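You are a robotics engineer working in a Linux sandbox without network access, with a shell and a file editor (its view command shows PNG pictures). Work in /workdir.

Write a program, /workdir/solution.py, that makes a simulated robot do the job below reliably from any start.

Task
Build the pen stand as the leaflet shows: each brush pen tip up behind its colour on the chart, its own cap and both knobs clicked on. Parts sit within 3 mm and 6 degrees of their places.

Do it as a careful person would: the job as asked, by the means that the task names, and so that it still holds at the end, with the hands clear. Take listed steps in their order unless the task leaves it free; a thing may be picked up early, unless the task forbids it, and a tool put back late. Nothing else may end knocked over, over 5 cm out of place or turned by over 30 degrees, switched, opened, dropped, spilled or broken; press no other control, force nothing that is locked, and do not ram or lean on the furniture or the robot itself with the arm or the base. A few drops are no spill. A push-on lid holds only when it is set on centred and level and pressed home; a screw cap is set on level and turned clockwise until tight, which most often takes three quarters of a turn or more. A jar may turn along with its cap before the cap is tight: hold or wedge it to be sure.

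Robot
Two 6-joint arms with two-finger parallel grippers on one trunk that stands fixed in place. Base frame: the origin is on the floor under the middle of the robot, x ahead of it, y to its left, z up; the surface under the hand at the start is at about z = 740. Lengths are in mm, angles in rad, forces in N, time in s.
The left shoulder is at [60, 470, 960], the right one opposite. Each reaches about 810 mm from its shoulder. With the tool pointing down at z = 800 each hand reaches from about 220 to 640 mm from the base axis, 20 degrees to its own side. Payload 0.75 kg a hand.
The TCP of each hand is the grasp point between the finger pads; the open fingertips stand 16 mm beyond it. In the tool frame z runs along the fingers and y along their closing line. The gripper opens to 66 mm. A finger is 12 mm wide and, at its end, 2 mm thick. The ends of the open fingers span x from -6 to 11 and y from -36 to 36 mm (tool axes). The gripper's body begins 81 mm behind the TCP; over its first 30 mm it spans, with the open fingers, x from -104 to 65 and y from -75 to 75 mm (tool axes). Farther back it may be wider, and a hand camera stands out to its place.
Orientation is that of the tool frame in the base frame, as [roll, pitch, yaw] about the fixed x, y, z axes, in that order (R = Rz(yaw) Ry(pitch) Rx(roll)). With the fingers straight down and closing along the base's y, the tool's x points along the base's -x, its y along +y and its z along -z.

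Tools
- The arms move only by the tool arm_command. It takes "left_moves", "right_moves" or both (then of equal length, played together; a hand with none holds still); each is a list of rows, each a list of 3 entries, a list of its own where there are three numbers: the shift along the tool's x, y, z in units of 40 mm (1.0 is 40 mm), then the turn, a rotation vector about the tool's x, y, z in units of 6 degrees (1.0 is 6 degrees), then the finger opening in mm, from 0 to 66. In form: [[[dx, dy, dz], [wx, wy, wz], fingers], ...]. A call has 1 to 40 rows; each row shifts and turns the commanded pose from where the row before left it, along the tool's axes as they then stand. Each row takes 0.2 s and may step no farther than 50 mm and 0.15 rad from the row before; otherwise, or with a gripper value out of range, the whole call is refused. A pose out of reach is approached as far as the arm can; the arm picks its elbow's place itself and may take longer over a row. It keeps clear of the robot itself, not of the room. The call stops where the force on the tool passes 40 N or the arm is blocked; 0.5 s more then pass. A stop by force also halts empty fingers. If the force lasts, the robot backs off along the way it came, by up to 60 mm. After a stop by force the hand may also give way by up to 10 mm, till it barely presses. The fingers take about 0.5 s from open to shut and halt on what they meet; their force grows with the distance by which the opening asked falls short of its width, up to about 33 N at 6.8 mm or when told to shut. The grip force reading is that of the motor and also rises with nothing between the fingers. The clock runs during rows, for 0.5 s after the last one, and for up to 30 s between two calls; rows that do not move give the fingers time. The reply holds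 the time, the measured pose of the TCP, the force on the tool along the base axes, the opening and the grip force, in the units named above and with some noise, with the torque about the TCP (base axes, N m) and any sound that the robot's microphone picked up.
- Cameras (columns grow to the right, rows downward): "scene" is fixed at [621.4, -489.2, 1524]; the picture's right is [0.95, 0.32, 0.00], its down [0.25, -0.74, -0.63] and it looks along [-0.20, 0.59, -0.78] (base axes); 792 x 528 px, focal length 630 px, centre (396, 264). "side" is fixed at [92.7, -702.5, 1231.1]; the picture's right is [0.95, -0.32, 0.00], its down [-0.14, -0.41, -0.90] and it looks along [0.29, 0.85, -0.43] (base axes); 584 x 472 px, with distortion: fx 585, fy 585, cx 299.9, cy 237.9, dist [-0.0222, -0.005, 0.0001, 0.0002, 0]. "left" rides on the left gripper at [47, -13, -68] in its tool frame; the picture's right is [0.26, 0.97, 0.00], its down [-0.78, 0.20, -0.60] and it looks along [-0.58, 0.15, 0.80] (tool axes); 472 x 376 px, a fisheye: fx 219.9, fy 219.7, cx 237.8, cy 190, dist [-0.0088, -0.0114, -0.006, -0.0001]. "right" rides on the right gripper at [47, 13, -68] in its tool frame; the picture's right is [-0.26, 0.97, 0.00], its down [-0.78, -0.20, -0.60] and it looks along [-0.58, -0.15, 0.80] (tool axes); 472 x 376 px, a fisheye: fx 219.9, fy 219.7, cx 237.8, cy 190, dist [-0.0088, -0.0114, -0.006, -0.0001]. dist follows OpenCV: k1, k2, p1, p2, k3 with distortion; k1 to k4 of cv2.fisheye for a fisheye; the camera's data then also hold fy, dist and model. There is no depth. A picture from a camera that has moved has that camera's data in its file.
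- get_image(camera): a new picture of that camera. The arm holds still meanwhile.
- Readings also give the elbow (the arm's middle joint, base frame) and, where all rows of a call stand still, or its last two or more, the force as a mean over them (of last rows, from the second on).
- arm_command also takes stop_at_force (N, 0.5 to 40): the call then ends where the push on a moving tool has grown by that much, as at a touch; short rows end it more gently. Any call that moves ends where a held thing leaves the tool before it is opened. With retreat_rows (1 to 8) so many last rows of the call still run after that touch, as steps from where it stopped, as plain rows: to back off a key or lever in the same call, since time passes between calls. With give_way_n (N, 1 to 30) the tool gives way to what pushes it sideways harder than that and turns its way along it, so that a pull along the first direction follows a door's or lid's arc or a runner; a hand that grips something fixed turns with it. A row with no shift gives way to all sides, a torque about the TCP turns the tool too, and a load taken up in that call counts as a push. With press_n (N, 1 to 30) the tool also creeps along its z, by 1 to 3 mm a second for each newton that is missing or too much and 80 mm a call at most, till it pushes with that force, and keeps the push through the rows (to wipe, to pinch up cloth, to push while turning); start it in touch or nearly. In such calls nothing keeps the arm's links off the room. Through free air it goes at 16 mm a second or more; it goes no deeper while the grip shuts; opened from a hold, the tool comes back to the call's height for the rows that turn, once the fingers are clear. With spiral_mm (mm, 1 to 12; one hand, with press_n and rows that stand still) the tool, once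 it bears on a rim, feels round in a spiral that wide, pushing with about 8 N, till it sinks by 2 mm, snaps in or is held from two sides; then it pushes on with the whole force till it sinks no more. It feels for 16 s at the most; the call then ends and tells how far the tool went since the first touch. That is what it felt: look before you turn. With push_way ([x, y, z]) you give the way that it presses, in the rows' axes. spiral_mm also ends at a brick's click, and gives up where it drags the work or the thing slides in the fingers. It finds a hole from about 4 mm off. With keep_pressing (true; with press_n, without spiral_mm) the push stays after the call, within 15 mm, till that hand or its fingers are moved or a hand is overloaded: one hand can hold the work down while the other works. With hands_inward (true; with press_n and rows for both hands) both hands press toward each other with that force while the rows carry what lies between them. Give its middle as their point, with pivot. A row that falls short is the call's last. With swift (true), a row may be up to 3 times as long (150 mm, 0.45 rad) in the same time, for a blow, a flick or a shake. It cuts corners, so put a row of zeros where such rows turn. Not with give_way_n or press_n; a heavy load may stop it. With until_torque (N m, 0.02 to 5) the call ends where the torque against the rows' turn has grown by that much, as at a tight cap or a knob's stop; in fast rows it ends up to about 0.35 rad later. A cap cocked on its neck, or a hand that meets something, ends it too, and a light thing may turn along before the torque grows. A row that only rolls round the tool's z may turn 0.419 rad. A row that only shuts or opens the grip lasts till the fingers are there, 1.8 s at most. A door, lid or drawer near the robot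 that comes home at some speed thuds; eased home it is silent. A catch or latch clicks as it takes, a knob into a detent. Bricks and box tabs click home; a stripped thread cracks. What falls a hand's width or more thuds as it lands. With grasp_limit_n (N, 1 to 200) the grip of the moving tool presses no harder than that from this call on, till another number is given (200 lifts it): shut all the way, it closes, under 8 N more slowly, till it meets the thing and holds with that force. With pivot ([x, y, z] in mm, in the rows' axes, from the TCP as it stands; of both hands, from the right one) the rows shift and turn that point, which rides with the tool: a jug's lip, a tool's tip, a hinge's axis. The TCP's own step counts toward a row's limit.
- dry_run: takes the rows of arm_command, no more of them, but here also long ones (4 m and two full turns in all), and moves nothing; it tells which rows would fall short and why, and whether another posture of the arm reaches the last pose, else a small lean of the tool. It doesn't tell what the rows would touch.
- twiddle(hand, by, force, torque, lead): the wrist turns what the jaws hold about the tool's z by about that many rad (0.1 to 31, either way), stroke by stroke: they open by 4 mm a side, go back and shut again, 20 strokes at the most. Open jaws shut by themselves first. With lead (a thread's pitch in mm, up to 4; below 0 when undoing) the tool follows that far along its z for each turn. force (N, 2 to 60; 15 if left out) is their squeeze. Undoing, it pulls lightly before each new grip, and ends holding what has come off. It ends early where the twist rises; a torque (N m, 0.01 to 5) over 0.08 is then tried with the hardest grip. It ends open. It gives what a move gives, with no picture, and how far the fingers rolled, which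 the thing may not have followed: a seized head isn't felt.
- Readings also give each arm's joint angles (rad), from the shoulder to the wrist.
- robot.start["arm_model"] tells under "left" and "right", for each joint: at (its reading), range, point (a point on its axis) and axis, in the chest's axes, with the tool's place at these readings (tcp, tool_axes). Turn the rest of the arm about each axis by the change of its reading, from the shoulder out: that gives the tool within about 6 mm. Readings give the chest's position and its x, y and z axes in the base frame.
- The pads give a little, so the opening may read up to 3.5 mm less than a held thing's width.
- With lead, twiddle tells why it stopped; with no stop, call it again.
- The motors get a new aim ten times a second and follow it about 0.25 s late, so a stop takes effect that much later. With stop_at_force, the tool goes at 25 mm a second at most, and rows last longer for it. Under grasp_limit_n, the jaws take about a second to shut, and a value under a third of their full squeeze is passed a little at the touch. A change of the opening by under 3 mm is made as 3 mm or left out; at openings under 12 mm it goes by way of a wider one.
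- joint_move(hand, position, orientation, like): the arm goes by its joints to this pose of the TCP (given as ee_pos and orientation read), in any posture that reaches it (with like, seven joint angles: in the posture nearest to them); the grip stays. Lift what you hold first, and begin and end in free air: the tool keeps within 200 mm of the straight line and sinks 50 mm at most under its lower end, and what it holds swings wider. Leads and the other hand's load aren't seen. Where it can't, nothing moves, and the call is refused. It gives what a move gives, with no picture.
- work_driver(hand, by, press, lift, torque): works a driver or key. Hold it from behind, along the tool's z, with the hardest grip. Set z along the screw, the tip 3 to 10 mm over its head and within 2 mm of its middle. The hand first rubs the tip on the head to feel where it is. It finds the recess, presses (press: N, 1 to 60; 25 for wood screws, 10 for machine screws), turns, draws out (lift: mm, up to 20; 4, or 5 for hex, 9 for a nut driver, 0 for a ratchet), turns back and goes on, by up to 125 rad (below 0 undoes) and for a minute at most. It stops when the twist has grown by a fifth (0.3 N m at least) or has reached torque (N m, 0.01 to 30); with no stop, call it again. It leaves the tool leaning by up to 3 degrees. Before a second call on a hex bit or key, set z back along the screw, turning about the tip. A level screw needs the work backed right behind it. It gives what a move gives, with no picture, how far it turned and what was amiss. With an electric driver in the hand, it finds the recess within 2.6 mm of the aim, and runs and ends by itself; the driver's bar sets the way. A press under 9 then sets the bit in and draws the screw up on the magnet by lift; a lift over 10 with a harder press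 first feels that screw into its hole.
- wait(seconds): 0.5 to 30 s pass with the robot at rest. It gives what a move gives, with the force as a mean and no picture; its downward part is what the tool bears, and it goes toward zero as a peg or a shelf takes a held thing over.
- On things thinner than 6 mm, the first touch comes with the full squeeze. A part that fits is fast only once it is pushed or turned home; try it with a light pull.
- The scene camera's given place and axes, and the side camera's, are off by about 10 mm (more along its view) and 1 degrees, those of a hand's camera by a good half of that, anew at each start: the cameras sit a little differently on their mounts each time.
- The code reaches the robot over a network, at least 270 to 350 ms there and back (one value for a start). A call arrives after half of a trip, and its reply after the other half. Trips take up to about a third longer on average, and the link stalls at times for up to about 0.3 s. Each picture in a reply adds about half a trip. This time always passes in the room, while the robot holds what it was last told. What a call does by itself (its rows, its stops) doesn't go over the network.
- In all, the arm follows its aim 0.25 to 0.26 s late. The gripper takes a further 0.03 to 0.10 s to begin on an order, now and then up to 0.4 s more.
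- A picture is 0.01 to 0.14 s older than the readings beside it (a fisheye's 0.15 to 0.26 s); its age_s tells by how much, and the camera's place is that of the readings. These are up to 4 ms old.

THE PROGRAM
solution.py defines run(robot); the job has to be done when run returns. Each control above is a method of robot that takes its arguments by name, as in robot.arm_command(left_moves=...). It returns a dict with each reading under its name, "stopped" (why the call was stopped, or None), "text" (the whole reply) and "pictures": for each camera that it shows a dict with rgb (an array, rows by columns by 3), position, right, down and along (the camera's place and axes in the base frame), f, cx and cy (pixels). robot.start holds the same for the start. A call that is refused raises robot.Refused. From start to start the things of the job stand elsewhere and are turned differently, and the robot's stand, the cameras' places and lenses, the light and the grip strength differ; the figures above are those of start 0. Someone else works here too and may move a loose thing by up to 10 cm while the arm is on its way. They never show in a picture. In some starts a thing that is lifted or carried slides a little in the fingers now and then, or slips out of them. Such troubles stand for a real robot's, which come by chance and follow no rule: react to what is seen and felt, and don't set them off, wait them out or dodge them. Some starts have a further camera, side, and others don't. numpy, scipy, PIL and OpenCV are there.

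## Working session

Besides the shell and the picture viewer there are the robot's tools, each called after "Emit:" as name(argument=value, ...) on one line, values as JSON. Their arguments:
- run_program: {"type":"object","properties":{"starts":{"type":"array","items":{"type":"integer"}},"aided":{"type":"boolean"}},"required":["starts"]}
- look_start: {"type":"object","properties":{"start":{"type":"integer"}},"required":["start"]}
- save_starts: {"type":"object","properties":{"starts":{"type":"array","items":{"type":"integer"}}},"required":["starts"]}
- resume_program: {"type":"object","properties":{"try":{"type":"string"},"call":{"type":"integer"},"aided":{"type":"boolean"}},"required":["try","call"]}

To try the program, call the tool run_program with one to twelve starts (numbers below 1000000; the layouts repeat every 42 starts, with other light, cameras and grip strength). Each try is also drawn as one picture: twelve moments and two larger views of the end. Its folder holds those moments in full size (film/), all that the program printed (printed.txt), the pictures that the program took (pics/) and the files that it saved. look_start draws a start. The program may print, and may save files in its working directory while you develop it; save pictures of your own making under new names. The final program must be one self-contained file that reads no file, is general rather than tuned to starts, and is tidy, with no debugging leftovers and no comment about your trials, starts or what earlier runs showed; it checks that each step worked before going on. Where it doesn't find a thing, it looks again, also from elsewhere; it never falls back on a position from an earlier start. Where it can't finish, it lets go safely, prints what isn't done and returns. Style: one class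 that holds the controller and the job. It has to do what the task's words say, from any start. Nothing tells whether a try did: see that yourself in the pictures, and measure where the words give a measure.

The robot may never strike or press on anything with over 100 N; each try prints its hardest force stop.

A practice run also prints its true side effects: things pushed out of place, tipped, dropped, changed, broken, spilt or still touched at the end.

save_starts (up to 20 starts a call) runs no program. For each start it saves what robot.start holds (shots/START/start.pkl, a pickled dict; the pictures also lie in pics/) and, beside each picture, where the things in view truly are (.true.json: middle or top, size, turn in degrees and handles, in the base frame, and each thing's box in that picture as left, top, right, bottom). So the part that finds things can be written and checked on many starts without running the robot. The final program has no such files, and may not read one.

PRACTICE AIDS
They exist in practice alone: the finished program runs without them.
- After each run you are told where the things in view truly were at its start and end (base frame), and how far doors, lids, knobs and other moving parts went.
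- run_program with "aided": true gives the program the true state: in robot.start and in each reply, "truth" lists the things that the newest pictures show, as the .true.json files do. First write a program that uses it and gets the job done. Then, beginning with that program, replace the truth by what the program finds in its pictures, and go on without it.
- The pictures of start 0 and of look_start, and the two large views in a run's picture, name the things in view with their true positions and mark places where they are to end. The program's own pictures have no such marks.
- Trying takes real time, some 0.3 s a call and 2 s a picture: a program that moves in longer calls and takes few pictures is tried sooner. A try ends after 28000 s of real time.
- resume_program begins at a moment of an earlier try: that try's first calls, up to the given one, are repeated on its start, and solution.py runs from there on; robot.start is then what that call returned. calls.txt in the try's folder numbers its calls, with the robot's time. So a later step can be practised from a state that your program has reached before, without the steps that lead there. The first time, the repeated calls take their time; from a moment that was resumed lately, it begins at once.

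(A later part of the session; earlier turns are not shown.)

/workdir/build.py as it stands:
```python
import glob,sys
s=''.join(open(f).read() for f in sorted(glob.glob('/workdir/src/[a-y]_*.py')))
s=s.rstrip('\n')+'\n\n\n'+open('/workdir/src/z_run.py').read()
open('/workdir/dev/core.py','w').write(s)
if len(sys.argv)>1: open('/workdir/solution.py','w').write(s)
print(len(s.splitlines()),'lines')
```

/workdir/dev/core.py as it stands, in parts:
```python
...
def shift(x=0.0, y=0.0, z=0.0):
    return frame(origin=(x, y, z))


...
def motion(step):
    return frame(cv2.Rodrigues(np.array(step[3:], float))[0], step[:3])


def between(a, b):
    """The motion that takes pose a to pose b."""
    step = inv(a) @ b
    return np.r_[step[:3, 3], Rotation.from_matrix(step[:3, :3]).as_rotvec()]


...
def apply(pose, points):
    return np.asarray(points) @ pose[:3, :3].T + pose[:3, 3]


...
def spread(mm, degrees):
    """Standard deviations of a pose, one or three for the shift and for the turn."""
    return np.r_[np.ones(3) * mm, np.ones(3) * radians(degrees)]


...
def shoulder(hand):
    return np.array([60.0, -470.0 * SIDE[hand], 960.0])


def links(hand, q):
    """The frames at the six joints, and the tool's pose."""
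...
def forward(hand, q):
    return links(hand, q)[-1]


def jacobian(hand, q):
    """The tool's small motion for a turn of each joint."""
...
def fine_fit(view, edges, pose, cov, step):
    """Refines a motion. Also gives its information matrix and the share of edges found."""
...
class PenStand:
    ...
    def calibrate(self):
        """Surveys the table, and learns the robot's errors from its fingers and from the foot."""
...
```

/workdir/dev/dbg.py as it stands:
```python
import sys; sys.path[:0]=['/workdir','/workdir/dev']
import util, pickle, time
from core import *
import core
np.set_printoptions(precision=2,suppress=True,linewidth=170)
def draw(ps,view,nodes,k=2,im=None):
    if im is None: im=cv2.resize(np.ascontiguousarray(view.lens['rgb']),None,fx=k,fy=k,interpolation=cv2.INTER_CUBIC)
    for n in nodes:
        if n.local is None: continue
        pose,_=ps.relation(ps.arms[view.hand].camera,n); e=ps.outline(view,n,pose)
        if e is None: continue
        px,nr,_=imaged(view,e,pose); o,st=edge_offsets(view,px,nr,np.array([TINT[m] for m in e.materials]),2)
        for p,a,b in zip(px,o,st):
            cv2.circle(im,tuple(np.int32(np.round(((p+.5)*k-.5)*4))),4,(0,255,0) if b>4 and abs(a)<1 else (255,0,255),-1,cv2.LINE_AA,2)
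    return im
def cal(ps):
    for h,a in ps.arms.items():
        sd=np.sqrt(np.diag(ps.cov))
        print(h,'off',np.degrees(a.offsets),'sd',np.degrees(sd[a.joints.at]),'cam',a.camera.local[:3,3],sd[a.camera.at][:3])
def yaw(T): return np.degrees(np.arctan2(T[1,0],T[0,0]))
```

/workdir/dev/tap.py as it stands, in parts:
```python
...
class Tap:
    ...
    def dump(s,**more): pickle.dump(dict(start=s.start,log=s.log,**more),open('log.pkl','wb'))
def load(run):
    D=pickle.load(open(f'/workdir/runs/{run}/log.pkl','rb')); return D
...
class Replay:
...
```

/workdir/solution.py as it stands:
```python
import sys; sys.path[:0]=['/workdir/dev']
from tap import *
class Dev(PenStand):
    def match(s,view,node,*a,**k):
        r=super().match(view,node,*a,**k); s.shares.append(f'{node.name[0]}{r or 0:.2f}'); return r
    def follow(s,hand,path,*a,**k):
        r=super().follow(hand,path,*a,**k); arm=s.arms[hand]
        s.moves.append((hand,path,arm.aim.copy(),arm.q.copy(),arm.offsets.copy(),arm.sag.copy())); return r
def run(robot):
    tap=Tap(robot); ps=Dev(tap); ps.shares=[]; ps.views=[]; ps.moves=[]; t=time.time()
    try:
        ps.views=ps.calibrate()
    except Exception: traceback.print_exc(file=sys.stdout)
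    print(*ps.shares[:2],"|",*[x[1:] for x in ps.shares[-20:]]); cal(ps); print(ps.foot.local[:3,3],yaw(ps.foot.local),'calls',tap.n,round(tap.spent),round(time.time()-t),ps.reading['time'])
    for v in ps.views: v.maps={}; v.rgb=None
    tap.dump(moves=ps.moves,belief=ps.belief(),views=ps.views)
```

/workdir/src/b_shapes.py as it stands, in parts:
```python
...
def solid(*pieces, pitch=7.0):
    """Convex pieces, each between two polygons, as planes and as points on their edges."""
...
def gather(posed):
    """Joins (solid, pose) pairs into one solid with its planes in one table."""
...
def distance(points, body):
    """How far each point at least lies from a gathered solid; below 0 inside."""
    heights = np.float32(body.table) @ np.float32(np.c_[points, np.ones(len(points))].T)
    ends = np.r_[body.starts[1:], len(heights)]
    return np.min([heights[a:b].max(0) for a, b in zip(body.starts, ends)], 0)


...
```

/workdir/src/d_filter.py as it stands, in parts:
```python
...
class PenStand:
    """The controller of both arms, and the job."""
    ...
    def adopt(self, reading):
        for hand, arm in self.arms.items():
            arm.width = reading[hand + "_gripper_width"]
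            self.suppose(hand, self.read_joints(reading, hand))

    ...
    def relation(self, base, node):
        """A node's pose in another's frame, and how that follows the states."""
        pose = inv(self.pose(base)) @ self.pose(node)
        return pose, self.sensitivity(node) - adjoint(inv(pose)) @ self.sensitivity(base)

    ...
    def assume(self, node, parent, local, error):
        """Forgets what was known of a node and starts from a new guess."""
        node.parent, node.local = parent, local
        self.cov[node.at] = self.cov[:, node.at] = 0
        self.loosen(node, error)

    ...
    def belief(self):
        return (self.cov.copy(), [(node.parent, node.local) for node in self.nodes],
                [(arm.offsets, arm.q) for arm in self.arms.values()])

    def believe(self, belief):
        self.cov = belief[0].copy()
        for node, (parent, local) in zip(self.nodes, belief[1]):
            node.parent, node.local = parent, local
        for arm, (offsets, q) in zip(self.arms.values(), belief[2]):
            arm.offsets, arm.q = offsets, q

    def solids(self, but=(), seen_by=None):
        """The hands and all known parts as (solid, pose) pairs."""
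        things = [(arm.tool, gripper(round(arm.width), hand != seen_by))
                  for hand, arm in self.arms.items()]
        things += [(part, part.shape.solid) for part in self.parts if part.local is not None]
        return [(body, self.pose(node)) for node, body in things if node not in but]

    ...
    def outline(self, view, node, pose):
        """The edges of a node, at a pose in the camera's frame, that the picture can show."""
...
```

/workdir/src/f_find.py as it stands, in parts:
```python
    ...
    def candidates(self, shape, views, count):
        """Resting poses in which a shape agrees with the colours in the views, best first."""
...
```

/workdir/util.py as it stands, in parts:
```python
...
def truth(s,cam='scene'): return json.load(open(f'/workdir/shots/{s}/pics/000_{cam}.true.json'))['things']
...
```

Emit:
run_program(starts=[3,9,19,24,30,5,14,27], aided=true)

```text
start 3: the program ran to its end; ended at 89 s after 43 calls; force stops 0; side effects: none; picture: runs/009_start3/film.png
truly, at the start (base frame, mm): pen stand foot middle [506.0, 37.0, 752.0], turned 88.0 degrees; pillar middle [407.0, -459.0, 776.0], turned 147.0 degrees; pillar middle [480.0, -313.0, 776.0], turned 28.0 degrees; pen deck middle [416.0, -286.0, 756.0], turned -82.0 degrees; colour chart middle [601.0, 168.0, 765.0], turned -85.0 degrees; red brush pen middle [357.0, 60.0, 759.0], turned -90.0 degrees; orange brush pen middle [357.0, 168.0, 759.0], turned -90.0 degrees; yellow brush pen middle [357.0, -13.0, 759.0], turned -90.0 degrees; green brush pen middle [357.0, 132.0, 759.0], turned -90.0 degrees; blue brush pen middle [357.0, 203.0, 759.0], turned -90.0 degrees; purple brush pen middle [357.0, 23.0, 759.0], turned -90.0 degrees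; pink brush pen middle [357.0, 95.0, 759.0], turned -90.0 degrees; pillar knob middle [533.0, -327.0, 765.0], turned -60.0 degrees; pillar knob middle [563.0, -379.0, 765.0], turned -60.0 degrees; red brush pen cap middle [318.0, -230.0, 768.0], turned -84.0 degrees; orange brush pen cap middle [331.0, -349.0, 768.0], turned -84.0 degrees
truly, at the end (base frame, mm): pen stand foot middle [506.0, 37.0, 752.0], turned 88.0 degrees; pillar middle [407.0, -459.0, 776.0], turned 147.0 degrees; pillar middle [480.0, -313.0, 776.0], turned 28.0 degrees; pen deck middle [416.0, -286.0, 756.0], turned -82.0 degrees; colour chart middle [601.0, 168.0, 765.0], turned -85.0 degrees; red brush pen middle [357.0, 60.0, 759.0], turned -90.0 degrees; orange brush pen middle [357.0, 168.0, 759.0], turned -90.0 degrees; yellow brush pen middle [357.0, -13.0, 759.0], turned -90.0 degrees; green brush pen middle [357.0, 132.0, 759.0], turned -90.0 degrees; blue brush pen middle [357.0, 203.0, 759.0], turned -90.0 degrees; purple brush pen middle [357.0, 23.0, 759.0], turned -90.0 degrees; pink brush pen middle [357.0, 95.0, 759.0], turned -90.0 degrees; pillar knob middle [533.0, -327.0, 765.0], turned -60.0 degrees; pillar knob middle [563.0, -379.0, 765.0], turned -60.0 degrees; red brush pen cap middle [318.0, -230.0, 768.0], turned -84.0 degrees; orange brush pen cap middle [331.0, -349.0, 768.0], turned -84.0 degrees
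t1.00 t1.00 | 0.98 0.92 0.98 0.88 0.98 0.99 1.00 0.97 1.00 1.00 0.98 0.96 1.00 1.00 1.00 1.00 0.89 0.00 1.00 0.00
left off [-0.13  0.37 -0.71  0.05 -0.13  2.1 ] sd [0.06 0.1  0.14 0.06 0.07 0.12] cam [ 45.61  -4.84 -68.52] [0.17 0.17 0.23]
right off [ 2.01  0.76 -0.39 -4.82 -2.26  5.45] sd [0.05 0.11 0.15 0.06 0.07 0.12] cam [ 37.41   9.58 -62.98] [0.14 0.16 0.21]
[509.92  38.68 763.67] 88.64944007614342 calls 43 50 54 88.2

start 9: the program ran to its end; ended at 94 s after 43 calls; force stops 0; side effects: none; picture: runs/009_start9/film.png
truly, at the start (base frame, mm): pen stand foot middle [513.0, -28.0, 752.0], turned -86.0 degrees; pillar middle [651.0, 16.0, 776.0], turned 105.0 degrees; pillar middle [539.0, -440.0, 749.0], turned 154.0 degrees; pen deck middle [407.0, -211.0, 756.0], turned -97.0 degrees; colour chart middle [622.0, 164.0, 765.0], turned -101.0 degrees; red brush pen middle [374.0, 139.0, 759.0], turned -96.0 degrees; orange brush pen middle [386.0, 247.0, 759.0], turned -96.0 degrees; yellow brush pen middle [367.0, 67.0, 759.0], turned -96.0 degrees; green brush pen middle [382.0, 211.0, 759.0], turned -96.0 degrees; blue brush pen middle [389.0, 282.0, 759.0], turned -96.0 degrees; purple brush pen middle [371.0, 103.0, 759.0], turned -96.0 degrees; pink brush pen middle [378.0, 174.0, 759.0], turned -96.0 degrees; pillar knob middle [526.0, -280.0, 765.0], turned -118.0 degrees; pillar knob middle [498.0, -333.0, 765.0], turned -118.0 degrees; red brush pen cap middle [304.0, -160.0, 768.0], turned -95.0 degrees; orange brush pen cap middle [276.0, -271.0, 758.0], turned -77.0 degrees
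truly, at the end (base frame, mm): pen stand foot middle [513.0, -28.0, 752.0], turned -86.0 degrees; pillar middle [651.0, 16.0, 776.0], turned 105.0 degrees; pillar middle [539.0, -440.0, 749.0], turned 154.0 degrees; pen deck middle [407.0, -211.0, 756.0], turned -97.0 degrees; colour chart middle [622.0, 164.0, 765.0], turned -101.0 degrees; red brush pen middle [374.0, 139.0, 759.0], turned -96.0 degrees; orange brush pen middle [386.0, 247.0, 759.0], turned -96.0 degrees; yellow brush pen middle [367.0, 67.0, 759.0], turned -96.0 degrees; green brush pen middle [382.0, 211.0, 759.0], turned -96.0 degrees; blue brush pen middle [389.0, 282.0, 759.0], turned -96.0 degrees; purple brush pen middle [371.0, 103.0, 759.0], turned -96.0 degrees; pink brush pen middle [378.0, 174.0, 759.0], turned -96.0 degrees; pillar knob middle [526.0, -280.0, 765.0], turned -118.0 degrees; pillar knob middle [498.0, -333.0, 765.0], turned -118.0 degrees; red brush pen cap middle [304.0, -160.0, 768.0], turned -95.0 degrees; orange brush pen cap middle [276.0, -271.0, 758.0], turned -77.0 degrees
t1.00 t1.00 | 1.00 1.00 0.99 1.00 0.99 1.00 0.99 0.99 1.00 0.99 1.00 0.00 1.00 0.00 1.00 1.00 0.98 1.00 0.84 1.00
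left off [-0.81 -0.4   0.37  2.12 -1.06  1.37] sd [0.05 0.09 0.13 0.06 0.07 0.13] cam [ 46.36 -12.94 -63.65] [0.17 0.15 0.22]
right off [ 0.64  0.16 -0.19 -1.71 -1.06  1.16] sd [0.05 0.1  0.14 0.06 0.07 0.12] cam [ 44.12  11.75 -75.49] [0.17 0.18 0.26]
[516.58 -28.62 764.58] -85.40998368814869 calls 43 51 58 93.5

start 19: the program ran to its end; ended at 85 s after 43 calls; force stops 0; side effects: none; picture: runs/009_start19/film.png
truly, at the start (base frame, mm): pen stand foot middle [565.0, 100.0, 752.0], turned -89.0 degrees; pillar middle [517.0, -305.0, 776.0], turned -81.0 degrees; pillar middle [660.0, -302.0, 776.0], turned -94.0 degrees; pen deck middle [470.0, -129.0, 756.0], turned -85.0 degrees; colour chart middle [677.0, 214.0, 765.0], turned -91.0 degrees; red brush pen middle [412.0, 188.0, 759.0], turned -107.0 degrees; orange brush pen middle [443.0, 292.0, 759.0], turned -107.0 degrees; yellow brush pen middle [391.0, 118.0, 759.0], turned -107.0 degrees; green brush pen middle [433.0, 257.0, 759.0], turned -107.0 degrees; blue brush pen middle [454.0, 325.0, 759.0], turned -107.0 degrees; purple brush pen middle [401.0, 153.0, 759.0], turned -107.0 degrees; pink brush pen middle [422.0, 222.0, 759.0], turned -107.0 degrees; pillar knob middle [571.0, -143.0, 765.0], turned -78.0 degrees; pillar knob middle [584.0, -201.0, 765.0], turned -78.0 degrees; red brush pen cap middle [379.0, -85.0, 758.0], turned 162.0 degrees; orange brush pen cap middle [359.0, -204.0, 768.0], turned -91.0 degrees
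truly, at the end (base frame, mm): pen stand foot middle [565.0, 100.0, 752.0], turned -89.0 degrees; pillar middle [517.0, -305.0, 776.0], turned -81.0 degrees; pillar middle [660.0, -302.0, 776.0], turned -94.0 degrees; pen deck middle [470.0, -129.0, 756.0], turned -85.0 degrees; colour chart middle [677.0, 214.0, 765.0], turned -91.0 degrees; red brush pen middle [412.0, 188.0, 759.0], turned -107.0 degrees; orange brush pen middle [443.0, 292.0, 759.0], turned -107.0 degrees; yellow brush pen middle [391.0, 118.0, 759.0], turned -107.0 degrees; green brush pen middle [433.0, 257.0, 759.0], turned -107.0 degrees; blue brush pen middle [454.0, 325.0, 759.0], turned -107.0 degrees; purple brush pen middle [401.0, 153.0, 759.0], turned -107.0 degrees; pink brush pen middle [422.0, 222.0, 759.0], turned -107.0 degrees; pillar knob middle [571.0, -143.0, 765.0], turned -78.0 degrees; pillar knob middle [584.0, -201.0, 765.0], turned -78.0 degrees; red brush pen cap middle [379.0, -85.0, 758.0], turned 162.0 degrees; orange brush pen cap middle [359.0, -204.0, 768.0], turned -91.0 degrees
t1.00 t1.00 | 0.99 1.00 0.96 0.99 1.00 1.00 0.98 1.00 1.00 1.00 0.91 0.00 0.82 1.00 1.00 1.00 0.92 0.89 1.00 1.00
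left off [ 1.22  0.13  0.09 -4.14  2.73 -3.39] sd [0.07 0.1  0.14 0.06 0.07 0.13] cam [ 46.37 -12.69 -69.06] [0.18 0.17 0.24]
right off [-0.46 -0.28  0.39  1.97  2.11  0.5 ] sd [0.05 0.15 0.23 0.07 0.09 0.14] cam [ 55.63  14.82 -77.62] [0.22 0.19 0.29]
[554.86 102.76 764.12] -88.69924098829448 calls 43 47 50 84.1

start 24: the program ran to its end; ended at 86 s after 43 calls; force stops 0; side effects: none; picture: runs/009_start24/film.png
truly, at the start (base frame, mm): pen stand foot middle [561.0, 92.0, 752.0], turned -94.0 degrees; pillar middle [453.0, -312.0, 776.0], turned -96.0 degrees; pillar middle [640.0, 87.0, 776.0], turned -150.0 degrees; pen deck middle [462.0, -89.0, 756.0], turned -89.0 degrees; colour chart middle [662.0, 269.0, 765.0], turned -91.0 degrees; red brush pen middle [415.0, 176.0, 759.0], turned -100.0 degrees; orange brush pen middle [434.0, 282.0, 759.0], turned -100.0 degrees; yellow brush pen middle [401.0, 104.0, 759.0], turned -100.0 degrees; green brush pen middle [428.0, 247.0, 759.0], turned -100.0 degrees; blue brush pen middle [440.0, 317.0, 759.0], turned -100.0 degrees; purple brush pen middle [408.0, 140.0, 759.0], turned -100.0 degrees; pink brush pen middle [421.0, 210.0, 759.0], turned -100.0 degrees; pillar knob middle [596.0, -143.0, 765.0], turned -120.0 degrees; pillar knob middle [566.0, -195.0, 765.0], turned -120.0 degrees; red brush pen cap middle [381.0, -74.0, 768.0], turned -89.0 degrees; orange brush pen cap middle [383.0, -194.0, 768.0], turned -89.0 degrees
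truly, at the end (base frame, mm): pen stand foot middle [561.0, 92.0, 752.0], turned -94.0 degrees; pillar middle [453.0, -312.0, 776.0], turned -96.0 degrees; pillar middle [640.0, 87.0, 776.0], turned -150.0 degrees; pen deck middle [462.0, -89.0, 756.0], turned -89.0 degrees; colour chart middle [662.0, 269.0, 765.0], turned -91.0 degrees; red brush pen middle [415.0, 176.0, 759.0], turned -100.0 degrees; orange brush pen middle [434.0, 282.0, 759.0], turned -100.0 degrees; yellow brush pen middle [401.0, 104.0, 759.0], turned -100.0 degrees; green brush pen middle [428.0, 247.0, 759.0], turned -100.0 degrees; blue brush pen middle [440.0, 317.0, 759.0], turned -100.0 degrees; purple brush pen middle [408.0, 140.0, 759.0], turned -100.0 degrees; pink brush pen middle [421.0, 210.0, 759.0], turned -100.0 degrees; pillar knob middle [596.0, -143.0, 765.0], turned -120.0 degrees; pillar knob middle [566.0, -195.0, 765.0], turned -120.0 degrees; red brush pen cap middle [381.0, -74.0, 768.0], turned -89.0 degrees; orange brush pen cap middle [383.0, -194.0, 768.0], turned -89.0 degrees
t1.00 t1.00 | 1.00 0.97 1.00 1.00 1.00 1.00 1.00 1.00 1.00 1.00 1.00 0.00 0.93 1.00 1.00 1.00 0.82 0.89 1.00 1.00
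left off [ 0.89  0.15 -0.32 -3.33  1.07  2.04] sd [0.07 0.1  0.14 0.06 0.07 0.12] cam [ 45.14  -9.31 -72.86] [0.17 0.18 0.25]
right off [ 0.57  0.33 -0.64 -0.5  -0.08  2.24] sd [0.05 0.14 0.23 0.07 0.09 0.14] cam [ 55.65  12.8  -79.58] [0.22 0.2  0.3 ]
[560.05  95.68 764.81] -94.10967270268695 calls 43 47 52 85.3

start 30: the program ran to its end; ended at 89 s after 44 calls; force stops 0; side effects: none; picture: runs/009_start30/film.png
truly, at the start (base frame, mm): pen stand foot middle [475.0, 101.0, 752.0], turned 93.0 degrees; pillar middle [556.0, 7.0, 776.0], turned -77.0 degrees; pillar middle [624.0, 1.0, 776.0], turned -130.0 degrees; pen deck middle [382.0, -62.0, 756.0], turned -88.0 degrees; colour chart middle [590.0, 292.0, 765.0], turned -79.0 degrees; red brush pen middle [326.0, 275.0, 759.0], turned -77.0 degrees; orange brush pen middle [303.0, 380.0, 759.0], turned -77.0 degrees; yellow brush pen middle [342.0, 203.0, 759.0], turned -77.0 degrees; green brush pen middle [310.0, 345.0, 759.0], turned -77.0 degrees; blue brush pen middle [295.0, 414.0, 759.0], turned -77.0 degrees; purple brush pen middle [334.0, 238.0, 759.0], turned -77.0 degrees; pink brush pen middle [319.0, 309.0, 759.0], turned -77.0 degrees; pillar knob middle [550.0, -168.0, 765.0], turned -81.0 degrees; pillar knob middle [559.0, -227.0, 765.0], turned -81.0 degrees; red brush pen cap middle [281.0, -21.0, 768.0], turned -91.0 degrees; orange brush pen cap middle [280.0, -141.0, 768.0], turned -91.0 degrees
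truly, at the end (base frame, mm): pen stand foot middle [475.0, 101.0, 752.0], turned 93.0 degrees; pillar middle [556.0, 7.0, 776.0], turned -77.0 degrees; pillar middle [624.0, 1.0, 776.0], turned -130.0 degrees; pen deck middle [382.0, -62.0, 756.0], turned -88.0 degrees; colour chart middle [590.0, 292.0, 765.0], turned -79.0 degrees; red brush pen middle [326.0, 275.0, 759.0], turned -77.0 degrees; orange brush pen middle [303.0, 380.0, 759.0], turned -77.0 degrees; yellow brush pen middle [342.0, 203.0, 759.0], turned -77.0 degrees; green brush pen middle [310.0, 345.0, 759.0], turned -77.0 degrees; blue brush pen middle [295.0, 414.0, 759.0], turned -77.0 degrees; purple brush pen middle [334.0, 238.0, 759.0], turned -77.0 degrees; pink brush pen middle [319.0, 309.0, 759.0], turned -77.0 degrees; pillar knob middle [550.0, -168.0, 765.0], turned -81.0 degrees; pillar knob middle [559.0, -227.0, 765.0], turned -81.0 degrees; red brush pen cap middle [281.0, -21.0, 768.0], turned -91.0 degrees; orange brush pen cap middle [280.0, -141.0, 768.0], turned -91.0 degrees
t1.00 t1.00 | 1.00 0.99 1.00 1.00 1.00 1.00 0.99 0.99 1.00 0.99 0.97 0.00 1.00 0.00 1.00 1.00 0.98 1.00 1.00 1.00
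left off [ 0.19  0.37 -0.51  0.59 -0.97  0.55] sd [0.08 0.1  0.11 0.06 0.06 0.14] cam [ 54.85 -16.09 -79.43] [0.22 0.19 0.3 ]
right off [ 2.06  0.84 -1.02 -6.46 -0.56  1.02] sd [0.05 0.15 0.21 0.07 0.08 0.14] cam [ 50.42  16.25 -68.86] [0.19 0.17 0.26]
[478.9   97.5  763.92] 92.6107214891006 calls 44 49 53 88.4

start 5: the program ran to its end; ended at 84 s after 43 calls; force stops 0; side effects: none; picture: runs/009_start5/film.png
truly, at the start (base frame, mm): pen stand foot middle [511.0, 113.0, 752.0], turned -87.0 degrees; pillar middle [490.0, -76.0, 776.0], turned -40.0 degrees; pillar middle [358.0, -279.0, 776.0], turned -30.0 degrees; pen deck middle [413.0, -107.0, 756.0], turned -89.0 degrees; colour chart middle [608.0, 264.0, 765.0], turned -90.0 degrees; red brush pen middle [347.0, 228.0, 759.0], turned -88.0 degrees; orange brush pen middle [344.0, 336.0, 759.0], turned -88.0 degrees; yellow brush pen middle [350.0, 155.0, 759.0], turned -88.0 degrees; green brush pen middle [345.0, 300.0, 759.0], turned -88.0 degrees; blue brush pen middle [343.0, 371.0, 759.0], turned -88.0 degrees; purple brush pen middle [349.0, 191.0, 759.0], turned -88.0 degrees; pink brush pen middle [346.0, 263.0, 759.0], turned -88.0 degrees; pillar knob middle [540.0, -183.0, 765.0], turned -69.0 degrees; pillar knob middle [562.0, -239.0, 765.0], turned -69.0 degrees; red brush pen cap middle [321.0, 10.0, 768.0], turned -88.0 degrees; orange brush pen cap middle [324.0, -110.0, 768.0], turned -88.0 degrees
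truly, at the end (base frame, mm): pen stand foot middle [511.0, 113.0, 752.0], turned -87.0 degrees; pillar middle [490.0, -76.0, 776.0], turned -40.0 degrees; pillar middle [358.0, -279.0, 776.0], turned -30.0 degrees; pen deck middle [413.0, -107.0, 756.0], turned -89.0 degrees; colour chart middle [608.0, 264.0, 765.0], turned -90.0 degrees; red brush pen middle [347.0, 228.0, 759.0], turned -88.0 degrees; orange brush pen middle [344.0, 336.0, 759.0], turned -88.0 degrees; yellow brush pen middle [350.0, 155.0, 759.0], turned -88.0 degrees; green brush pen middle [345.0, 300.0, 759.0], turned -88.0 degrees; blue brush pen middle [343.0, 371.0, 759.0], turned -88.0 degrees; purple brush pen middle [349.0, 191.0, 759.0], turned -88.0 degrees; pink brush pen middle [346.0, 263.0, 759.0], turned -88.0 degrees; pillar knob middle [540.0, -183.0, 765.0], turned -69.0 degrees; pillar knob middle [562.0, -239.0, 765.0], turned -69.0 degrees; red brush pen cap middle [321.0, 10.0, 768.0], turned -88.0 degrees; orange brush pen cap middle [324.0, -110.0, 768.0], turned -88.0 degrees
t1.00 t1.00 | 1.00 1.00 1.00 0.99 1.00 1.00 1.00 1.00 1.00 1.00 0.97 0.00 0.99 0.00 1.00 1.00 1.00 0.99 0.88 1.00
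left off [ 0.48  0.14  0.17 -2.63 -0.39  0.5 ] sd [0.08 0.09 0.11 0.06 0.07 0.12] cam [ 51.34 -10.7  -79.77] [0.19 0.19 0.27]
right off [ 0.35  0.08 -0.12  0.66 -2.24  2.62] sd [0.05 0.15 0.23 0.07 0.09 0.14] cam [ 49.69  16.43 -62.53] [0.19 0.16 0.23]
[513.03 117.25 763.78] -86.90492723420296 calls 43 47 52 83.2

start 14: the program ran to its end; ended at 81 s after 44 calls; force stops 0; side effects: none; picture: runs/009_start14/film.png
truly, at the start (base frame, mm): pen stand foot middle [460.0, 50.0, 752.0], turned -86.0 degrees; pillar middle [586.0, -296.0, 776.0], turned 69.0 degrees; pillar middle [620.0, -235.0, 776.0], turned 2.0 degrees; pen deck middle [354.0, -121.0, 756.0], turned -92.0 degrees; colour chart middle [587.0, 294.0, 765.0], turned -82.0 degrees; red brush pen middle [300.0, 176.0, 759.0], turned -95.0 degrees; orange brush pen middle [309.0, 284.0, 759.0], turned -95.0 degrees; yellow brush pen middle [293.0, 104.0, 759.0], turned -95.0 degrees; green brush pen middle [306.0, 248.0, 759.0], turned -95.0 degrees; blue brush pen middle [312.0, 319.0, 759.0], turned -95.0 degrees; purple brush pen middle [296.0, 139.0, 759.0], turned -95.0 degrees; pink brush pen middle [303.0, 211.0, 759.0], turned -95.0 degrees; pillar knob middle [454.0, -157.0, 765.0], turned -82.0 degrees; pillar knob middle [462.0, -217.0, 765.0], turned -82.0 degrees; red brush pen cap middle [258.0, -114.0, 768.0], turned -86.0 degrees; orange brush pen cap middle [282.0, -229.0, 758.0], turned 173.0 degrees
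truly, at the end (base frame, mm): pen stand foot middle [460.0, 50.0, 752.0], turned -86.0 degrees; pillar middle [586.0, -296.0, 776.0], turned 69.0 degrees; pillar middle [620.0, -235.0, 776.0], turned 2.0 degrees; pen deck middle [354.0, -121.0, 756.0], turned -92.0 degrees; colour chart middle [587.0, 294.0, 765.0], turned -82.0 degrees; red brush pen middle [300.0, 176.0, 759.0], turned -95.0 degrees; orange brush pen middle [309.0, 284.0, 759.0], turned -95.0 degrees; yellow brush pen middle [293.0, 104.0, 759.0], turned -95.0 degrees; green brush pen middle [306.0, 248.0, 759.0], turned -95.0 degrees; blue brush pen middle [312.0, 319.0, 759.0], turned -95.0 degrees; purple brush pen middle [296.0, 139.0, 759.0], turned -95.0 degrees; pink brush pen middle [303.0, 211.0, 759.0], turned -95.0 degrees; pillar knob middle [454.0, -157.0, 765.0], turned -82.0 degrees; pillar knob middle [462.0, -217.0, 765.0], turned -82.0 degrees; red brush pen cap middle [258.0, -114.0, 768.0], turned -86.0 degrees; orange brush pen cap middle [282.0, -229.0, 758.0], turned 173.0 degrees
t1.00 t1.00 | 1.00 1.00 1.00 1.00 1.00 1.00 1.00 1.00 1.00 1.00 1.00 0.00 1.00 0.00 1.00 1.00 1.00 1.00 0.97 0.00
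left off [ 0.75  0.3  -0.29 -0.46  0.03 -4.56] sd [0.06 0.11 0.13 0.06 0.07 0.13] cam [ 41.54 -15.58 -70.1 ] [0.16 0.17 0.24]
right off [-0.07  0.1   0.44 -1.11  0.94  7.07] sd [0.06 0.1  0.13 0.06 0.08 0.13] cam [ 44.49  10.25 -61.71] [0.17 0.16 0.21]
[456.62  46.28 763.2 ] -86.57422233776148 calls 44 46 50 80.2

start 27: the program ran to its end; ended at 94 s after 43 calls; force stops 0; side effects: none; picture: runs/009_start27/film.png
truly, at the start (base frame, mm): pen stand foot middle [462.0, 62.0, 752.0], turned -89.0 degrees; pillar middle [557.0, 8.0, 776.0], turned 56.0 degrees; pillar middle [500.0, -156.0, 776.0], turned -175.0 degrees; pen deck middle [363.0, -146.0, 756.0], turned -95.0 degrees; colour chart middle [559.0, 221.0, 765.0], turned -93.0 degrees; red brush pen middle [305.0, 132.0, 759.0], turned -85.0 degrees; orange brush pen middle [296.0, 240.0, 759.0], turned -85.0 degrees; yellow brush pen middle [312.0, 59.0, 759.0], turned -85.0 degrees; green brush pen middle [299.0, 204.0, 759.0], turned -85.0 degrees; blue brush pen middle [293.0, 274.0, 759.0], turned -85.0 degrees; purple brush pen middle [309.0, 95.0, 759.0], turned -85.0 degrees; pink brush pen middle [302.0, 167.0, 759.0], turned -85.0 degrees; pillar knob middle [488.0, -225.0, 765.0], turned -85.0 degrees; pillar knob middle [494.0, -285.0, 765.0], turned -85.0 degrees; red brush pen cap middle [250.0, -84.0, 768.0], turned -83.0 degrees; orange brush pen cap middle [265.0, -203.0, 768.0], turned -83.0 degrees
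truly, at the end (base frame, mm): pen stand foot middle [462.0, 62.0, 752.0], turned -89.0 degrees; pillar middle [557.0, 8.0, 776.0], turned 56.0 degrees; pillar middle [500.0, -156.0, 776.0], turned -175.0 degrees; pen deck middle [363.0, -146.0, 756.0], turned -95.0 degrees; colour chart middle [559.0, 221.0, 765.0], turned -93.0 degrees; red brush pen middle [305.0, 132.0, 759.0], turned -85.0 degrees; orange brush pen middle [296.0, 240.0, 759.0], turned -85.0 degrees; yellow brush pen middle [312.0, 59.0, 759.0], turned -85.0 degrees; green brush pen middle [299.0, 204.0, 759.0], turned -85.0 degrees; blue brush pen middle [293.0, 274.0, 759.0], turned -85.0 degrees; purple brush pen middle [309.0, 95.0, 759.0], turned -85.0 degrees; pink brush pen middle [302.0, 167.0, 759.0], turned -85.0 degrees; pillar knob middle [488.0, -225.0, 765.0], turned -85.0 degrees; pillar knob middle [494.0, -285.0, 765.0], turned -85.0 degrees; red brush pen cap middle [250.0, -84.0, 768.0], turned -83.0 degrees; orange brush pen cap middle [265.0, -203.0, 768.0], turned -83.0 degrees
t1.00 t1.00 | 1.00 0.99 1.00 1.00 1.00 1.00 1.00 0.98 1.00 0.99 1.00 0.00 1.00 0.00 1.00 1.00 1.00 1.00 1.00 0.00
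left off [ 1.48  0.12  0.29 -4.4  -0.49  2.16] sd [0.06 0.1  0.12 0.06 0.06 0.12] cam [ 34.8  -16.42 -55.28] [0.13 0.14 0.19]
right off [-0.56 -0.06  0.14  2.33 -0.35  0.92] sd [0.05 0.1  0.14 0.06 0.07 0.12] cam [ 45.21   8.24 -71.07] [0.17 0.18 0.24]
[461.75  64.32 763.51] -88.76884426310426 calls 43 51 55 93.2
```

```bash
cd /workdir; cat > /tmp/a.py <<'E'
import sys; sys.path[:0]=['/workdir/dev']
from tap import *
from scipy.optimize import least_squares
import glob
RUNS=['008_start0','008_start11']+[r.split('/')[-1] for r in sorted(glob.glob('/workdir/runs/009_*'))]
ALL={}
for run in RUNS:
    D=load(run); got=[]
    class Dev(PenStand):
        def rematch(s,view,node,*a,**k):
            r=super().rematch(view,node,*a,**k); arm=s.arms[view.hand]
            if r and r>.9:
                pose,_=s.relation(arm.camera,node); e=s.outline(view,node,pose)
                st,H,sh=fine_fit(view,e,pose,np.diag(spread(10,3)**2),np.zeros(6))
                if len(e.points)>120: got.append((id(view),view.hand,arm.q.copy(),pose@motion(st),H))
            return r
    ps=Dev(Replay(D)); views=ps.calibrate()
    got=list({g[0]:g for g in got}.values())
    tr=D['start']['truth']; tr=tr['things'] if isinstance(tr,dict) else tr
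    ALL[run]=dict(got=got,cam={h:ps.arms[h].camera.local for h in HANDS},off={h:ps.arms[h].offsets for h in HANDS},foot=ps.foot.local,truth=tr,chest=D['start']['chest position'])
    for v in views: v.maps={}
    pickle.dump((ps.belief(),views),open(f'/workdir/runs/{run}/cal.pkl','wb'))
pickle.dump(ALL,open('/tmp/all.pkl','wb'))
E
OMP_NUM_THREADS=1 python3 /tmp/a.py 2>&1 | tail -3
cat > /tmp/b.py <<'E'
import sys; sys.path[:0]=['/workdir/dev']
from tap import *
from scipy.optimize import least_squares
ALL=pickle.load(open('/tmp/all.pkl','rb'))
def grav(h,q):
    J=jacobian(h,q); L=links(h,q); T=L[-1]
    t=np.zeros(6)
    for m,P,k in ((.8,(L[1][:3,3]+L[2][:3,3])/2,2),(.7,(L[2][:3,3]+L[3][:3,3])/2,3),(1.1,apply(T,(0,0,-120)),6)):
        for j in range(k):
            ax=L[j][:3,2]*SIDE[h] if j in(0,3,5) else L[j][:3,1]
            t[j]+=np.cross(P-L[j][:3,3],[0,0,-9.8*m])@ax/1000
    return t
def fit(A,mode):
    G=[(h,q,Z,np.linalg.cholesky(inv(inv(H+1e-6*np.eye(6))+np.diag(spread(.4,.12)**2))).T,grav(h,q)) for _,h,q,Z,H in A['got']]
    sig=np.concatenate([np.r_[core.JOINT_ERROR,spread(.5,.2),spread(4,.3)*('base' in mode)+1e-5,radians([0,.15,.2,.5,.5,0])*('grav' in mode)+1e-7,np.array([0,1,1,1,1,1])*.01*('gain' in mode)+1e-7] for h in HANDS]+[spread((30,30,.3),(.1,.1,5))])
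    def f(z):
        x=z*sig; F=A['foot']@motion(x[-6:]); r=[]
        for h,q,Z,W,g in G:
            y=x[:30] if h=='left' else x[30:60]; S=shift(*shoulder(h))
            C=S@motion(y[12:18])@inv(S)@forward(h,q+y[:6]+y[18:24]*g+y[24:30]*q)@A['cam'][h]@motion(y[6:12])
            r.append(W@between(Z,inv(C)@F))
        return np.r_[np.concatenate(r),z]
    s=least_squares(f,np.zeros(66),method='lm'); x=s.x*sig
    F=A['foot']@motion(x[-6:]); return 2*s.cost,F[:3,3]-A['truth'][0]['centre']-[0,0,12],x
for run,A in ALL.items():
    out=[]
    for m in ('','base','grav','gain'):
        c,e,x=fit(A,m); out.append(f'{m} {c:.0f} {np.round(e[:2],1)}')
        if m=='grav': g=np.degrees(np.r_[x[19:23],x[49:53]])
    print(run[4:],6*len(A['got']),*out,g,sep=' | ')
E
OMP_NUM_THREADS=1 python3 /tmp/b.py
```

```text
start0 | 78 |  45 [-0.4  0.2] | base 29 [0.8 0.6] | grav 42 [-0.3  0.9] | gain 35 [-0.   1.1] | [-0.    0.05  0.15 -0.01 -0.   -0.08 -0.17 -0.22]
start11 | 96 |  49 [-3.5 -0.1] | base 39 [-2.7 -1.2] | grav 42 [-3.3  0.4] | gain 34 [-3.4  0.7] | [ 0.02  0.01 -0.16 -0.12 -0.01 -0.13 -0.01  0.09]
start14 | 78 |  48 [-3.6 -3.5] | base 38 [-2.5 -3.1] | grav 43 [-3.1 -3.3] | gain 38 [-3.3 -3.3] | [ 0.02 -0.09 -0.15 -0.03  0.01 -0.01 -0.21 -0.53]
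start19 | 84 |  51 [-9.7  2.6] | base 46 [-9.8  4.1] | grav 46 [-9.6  2.8] | gain 41 [-9.4  3. ] | [-0.03  0.05  0.16 -0.17  0.01  0.05 -0.16 -0.18]
start24 | 84 |  41 [-0.7  3.2] | base 36 [-0.6  3.7] | grav 38 [-0.5  3.6] | gain 37 [-0.7  3.4] | [-0.02  0.02  0.09 -0.05  0.   -0.12 -0.12  0.  ]
start27 | 84 |  40 [0.  2.6] | base 35 [0.3 3.5] | grav 34 [-0.3  3.1] | gain 33 [-0.6  2.9] | [ 0.03  0.02 -0.06 -0.17  0.03 -0.04 -0.28 -0.06]
start3 | 78 |  61 [3.8 1.1] | base 54 [4.4 0.3] | grav 55 [4.  1.9] | gain 50 [3.6 2.2] | [ 0.03  0.    0.01 -0.08  0.03 -0.16 -0.07 -0.13]
start30 | 84 |  49 [ 3.6 -3.2] | base 37 [ 4.6 -5. ] | grav 43 [ 3.9 -2.6] | gain 36 [ 3.4 -3. ] | [ 0.02 -0.08 -0.1  -0.05  0.02 -0.16 -0.22  0.16]
start5 | 90 |  50 [2.1 3.9] | base 33 [2.8 3.9] | grav 42 [1.9 3.5] | gain 43 [2.2 3.2] | [ 0.    0.02 -0.16 -0.29  0.01  0.02  0.03  0.69]
start9 | 90 |  30 [ 3.8 -0.7] | base 28 [ 3.6 -1.5] | grav 29 [ 3.6 -0.5] | gain 27 [ 3.7 -0.6] | [ 0.    0.04  0.08 -0.06 -0.01  0.01  0.07  0.05]
```

```bash
cd /workdir; cat > /tmp/b.py <<'E'
import sys; sys.path[:0]=['/workdir/dev']
from tap import *
ALL=pickle.load(open('/tmp/all.pkl','rb'))
for run,A in ALL.items():
    st=load(run)['start']; h='left'
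    q=np.delete(st[h+'_joint angles'],2); e=forward(h,q)[:3,3]-st[h+'_ee_pos']
    print(run,A['chest'],st['chest axes'][0],e,A['truth'][0]['centre'],util.truth(int(run.split('start')[1]))[0]['centre'],A['foot'][:3,3])
E
OMP_NUM_THREADS=1 python3 /tmp/b.py
```

```text
008_start0 [0.1, 0.1, 960.1] [1.0, -0.0002, 0.0] [-0.08 -0.57  0.03] [468.0, 84.0, 752.0] [468.0, 84.0, 752.0] [467.64  84.95 763.81]
008_start11 [-0.3, 0.1, 960.0] [1.0, -0.0002, 0.0] [-0.22 -0.44 -0.89] [562.0, 66.0, 752.0] [562.0, 66.0, 752.0] [558.43  65.87 764.27]
009_start14 [-0.0, 0.0, 959.9] [1.0, -0.0002, 0.0] [ 0.16  0.12 -0.13] [460.0, 50.0, 752.0] [460.0, 50.0, 752.0] [456.63  46.27 763.2 ]
009_start19 [-0.0, 0.1, 959.8] [1.0, 0.0, 0.0] [ 0.52 -0.43  0.33] [565.0, 100.0, 752.0] [565.0, 100.0, 752.0] [554.87 102.78 764.12]
009_start24 [0.1, 0.3, 960.1] [1.0, -0.0002, 0.0] [-0.46 -0.17 -0.43] [561.0, 92.0, 752.0] [561.0, 92.0, 752.0] [560.06  95.72 764.8 ]
009_start27 [-0.1, 0.0, 960.0] [1.0, -0.0002, 0.0] [-0.24 -0.25 -0.21] [462.0, 62.0, 752.0] [462.0, 62.0, 752.0] [461.75  64.32 763.51]
009_start3 [-0.0, -0.0, 960.0] [1.0, -0.0002, 0.0] [-0.07 -0.08 -0.54] [506.0, 37.0, 752.0] [506.0, 37.0, 752.0] [509.93  38.71 763.7 ]
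009_start30 [0.0, 0.0, 960.0] [1.0, -0.0002, 0.0] [0.36 0.25 0.41] [475.0, 101.0, 752.0] [475.0, 101.0, 752.0] [478.9   97.5  763.92]
009_start5 [-0.1, 0.0, 960.1] [1.0, -0.0002, 0.0] [-0.03 -0.14 -0.12] [511.0, 113.0, 752.0] [511.0, 113.0, 752.0] [513.03 117.23 763.79]
009_start9 [0.1, -0.0, 959.9] [1.0, 0.0, 0.0] [ 0.37 -0.3   0.49] [513.0, -28.0, 752.0] [513.0, -28.0, 752.0] [516.59 -28.62 764.57]
```

```bash
cd /workdir/src; cat >> f_find.py <<'E'
    def find(self, part, views):
        """Searches pictures for a part that lies or stands somewhere. Gives whether it is there."""
        part.parent = part.local = None
        others = gather(self.solids())
        results = []
        for score, pose in self.candidates(part.shape, views, 14):
            middle = apply(pose, part.shape.solid.cloud.mean(0))
            if distance(middle[None], others)[0] < 2 or len(results) == 5:
                continue
            before = self.belief()
            self.assume(part, None, pose, resting_error(part.shape, pose, 3, 4))
            shares = []
            for view in sorted(views, key=lambda view: norm(view.pose[:3, 3] - middle)):
                share = self.rematch(view, part, 0.6) if len(shares) < 4 else None
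                shares += [] if share is None else [share]
            agreement = sum(sorted(shares)[-3:]) / (min(len(shares), 3) + 0.2)
            results.append((agreement + score, agreement, score, self.belief()))
            self.believe(before)
        self.results = results
        results = [result for result in results if result[1] > 0.55]
        if results:
            self.believe(max(results, key=lambda result: result[0])[-1])
        self.adopt(self.reading)
        return bool(results)

E
cat >> b_shapes.py <<'E'
def resting_error(shape, pose, mm, degrees):
    """How far a part that rests on something may be off a pose, in its own axes."""
    if pose[2, 2] > 0.8:
        return spread((mm, mm, 1.5), (1, 1, 0 if shape.round else degrees / 2))
    return spread((2, 1.5 * mm, mm), (1.5 * degrees, 2, 0))


E
cd /workdir; python3 build.py; cat > dev/findtest.py <<'E'
import sys; sys.path[:0]=['/workdir/dev']
from tap import *
import glob
RUNS=sys.argv[1:] or [r.split('/')[-2] for r in sorted(glob.glob('/workdir/runs/*/cal.pkl'))]
NAME={'pen stand foot':'foot','pen deck':'deck','colour chart':'chart','pillar knob':'knob','pillar':'pillar'}
def nm(n): return NAME.get(n) or n.split()[0]+(' cap' if n.endswith('cap') else ' pen')
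def setup(run):
    D=load(run); ps=PenStand(Replay(D)); views=ps.calibrate(); return D,ps,views
def mid(p,ps): c=p.shape.solid.cloud; return apply(ps.pose(p),(c.min(0)+c.max(0))/2)
if __name__=='__main__':
  for run in RUNS:
    D,ps,views=setup(run); tr=D['start']['truth']; tr=tr['things'] if isinstance(tr,dict) else tr
    g=mid(ps.foot,ps)-tr[0]['centre']; t=time.time(); out=[]
    for p in [ps.deck,ps.chart,*ps.pens,*ps.pillars,*ps.knobs,*ps.caps]:
        ok=ps.find(p,views); R=sorted(ps.results,key=lambda r:-r[0]); T=[np.array(x['centre']) for x in tr if nm(x['name'])==p.name]
        e=min([norm(mid(p,ps)-g-c) for c in T],default=-1) if ok else 99
        lying='L' if ok and abs(ps.pose(p)[2,2])<.5 and 'pen' not in p.name else ''
        out.append(f"{p.name[:3]}{lying} {R[0][1]:.1f}+{R[0][2]:.1f}"+(f" !{e:.0f}" if e>3.5 else '') if R else p.name+' NONE')
    print(run[4:],round(time.time()-t),*out,sep='|')
    pickle.dump({p.name+str(i):ps.pose(p) for i,p in enumerate(ps.parts) if p.local is not None},open(f'/workdir/runs/{run}/found.pkl','wb'))
E
OMP_NUM_THREADS=1 python3 dev/findtest.py
```

```text
1138 lines
start0|10|dec 0.9+0.9|cha 0.8+0.8|red 0.9+0.8|ora 0.8+0.7 !4|yel 0.9+0.7|gre 0.9+0.8 !5|blu 0.8+0.7 !4|pur 0.9+0.7 !4|pin 0.9+0.7 !36|pil 0.8+0.8|pil 0.8+0.8|knoL 0.8+0.7 !6|knoL 0.6+0.7 !296|redL 0.6+0.7 !558|oraL 0.8+0.6|yelL 0.9+0.7|gre 0.9+0.7|blu 0.9+0.7|pur 0.9+0.7|pin 0.5+0.6 !99
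start11|10|dec 0.9+0.5|cha 0.8+0.9|red 0.9+0.7|ora 0.4+0.4 !99|yel 0.9+0.5 !4|gre 0.9+0.8|blu 0.9+0.8|pur 0.9+0.8|pin 0.9+0.5 !34|pil 0.8+0.7|pil 0.7+0.7|knoL 0.6+0.6 !723|knoL 0.9+0.6 !9|red 0.9+0.7|ora 0.9+0.8 !4|yel 0.9+0.7|gre 0.9+0.7|blu 0.9+0.7|pur 0.9+0.7|pin 0.7+0.6
start14|10|dec 0.9+0.8|cha 0.8+0.8|red 0.8+0.7|ora 0.9+0.5 !4|yel 0.9+0.6|gre 0.8+0.7 !4|blu 0.8+0.7 !5|pur 0.9+0.7|pin 0.8+0.7|pil 0.8+0.8 !4|pil 0.8+0.8 !4|kno 0.9+0.7 !5|kno 0.8+0.7 !10|redL 0.7+0.7 !656|oraL 0.9+0.7|yel 0.9+0.7|gre 0.9+0.7|blu 0.9+0.6|pur 0.9+0.7|pin 0.8+0.7
start19|11|dec 0.9+0.4|cha 0.7+0.9|red 0.8+0.6 !4|ora 0.3+0.4 !99|yel 0.4+0.5 !99|gre 0.9+0.7 !5|blu 0.9+0.8 !4|pur 0.8+0.7 !4|pin 0.8+0.4|pil 0.8+0.7 !5|pil 0.8+0.6|knoL 0.6+0.6 !461|kno 0.5+0.7 !99|redL 0.9+0.8|ora 0.6+0.6 !7|yelL 0.9+0.8|gre 0.9+0.8|blu 0.9+0.7|pur 0.9+0.7|pin 0.6+0.7
start24|10|dec 0.9+0.4|cha 0.7+0.9|red 0.8+0.6 !4|ora 0.5+0.3 !99|yel 0.4+0.6 !99|gre 0.8+0.8 !4|blu 0.8+0.8 !4|pur 0.8+0.7 !4|pin 0.8+0.5 !4|pil 0.7+0.8 !5|pil 0.8+0.7|kno 0.4+0.6 !99|kno 0.4+0.6 !99|red 0.9+0.7 !4|ora 0.8+0.7 !8|yelL 0.9+0.8|gre 0.9+0.8|blu 0.9+0.7|pur 0.9+0.8|pin 0.7+0.7
start27|10|dec 0.9+0.7|cha 0.8+0.7|red 0.9+0.7|ora 0.9+0.6 !5|yel 0.9+0.7 !4|gre 0.9+0.8|blu 0.9+0.8 !6|pur 0.9+0.8|pin 0.8+0.6|pil 0.8+0.8|pil 0.8+0.8|knoL 0.8+0.7 !4|kno 0.8+0.7 !15|red 0.8+0.7|ora 0.7+0.7 !4|yel 0.7+0.6|gre 0.9+0.7|blu 0.9+0.6|pur 0.9+0.6|pinL 0.6+0.7
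start3|10|dec 0.9+0.4|cha 0.8+0.9|red 0.8+0.7|ora 0.8+0.3|yel 0.8+0.7 !4|gre 0.8+0.8|blu 0.8+0.7|pur 0.8+0.8 !4|pin 0.7+0.5|pil 0.5+0.7 !99|pil 0.5+0.7 !99|kno 0.9+0.7 !4|kno 0.9+0.6 !4|red 0.8+0.8 !4|ora 0.8+0.7 !5|yel 0.8+0.7|greL 0.9+0.7|blu 0.9+0.8|pur 0.9+0.8|pin 0.7+0.7
start30|10|dec 0.9+0.5|cha 0.8+0.9|red 0.9+0.6|ora 0.8+0.4 !6|yel 0.8+0.4|gre 0.9+0.7 !4|blu 0.8+0.7 !4|pur 0.9+0.6|pin 0.7+0.4|pilL 0.6+0.8 !572|pilL 0.6+0.8 !561|knoL 0.8+0.7 !5|knoL 0.6+0.6 !297|red 0.8+0.7|ora 0.7+0.7|yel 0.9+0.7|greL 0.9+0.8|blu 0.9+0.6|pur 0.9+0.7|pin 0.4+0.7 !99
start5|10|dec 0.9+0.5|cha 0.8+0.8|red 0.8+0.6|ora 0.3+0.5 !99|yel 0.9+0.4|gre 0.9+0.8 !5|blu 0.9+0.8 !6|pur 0.9+0.8 !4|pin 0.9+0.4 !5|pil 0.8+0.8 !5|pil 0.8+0.7 !4|knoL 0.6+0.7 !505|kno 0.6+0.6 !492|red 0.9+0.8 !5|ora 0.9+0.8 !5|yel 0.9+0.8|gre 0.9+0.8|blu 0.9+0.8|pur 0.9+0.7|pinL 0.7+0.6
start9|10|dec 0.9+0.6|cha 0.8+0.9|red 0.9+0.7|ora 0.5+0.5 !99|yel 0.9+0.6 !4|gre 0.9+0.8|blu 0.9+0.8 !4|pur 0.9+0.8|pin 0.8+0.6|pilL 0.9+0.7 !4|pil 0.8+0.6|kno 0.9+0.7|knoL 0.8+0.7 !216|red 0.9+0.8|oraL 0.9+0.9|yel 0.9+0.7|gre 0.9+0.7|blu 0.9+0.8|pur 0.9+0.8|pin 0.8+0.7
```

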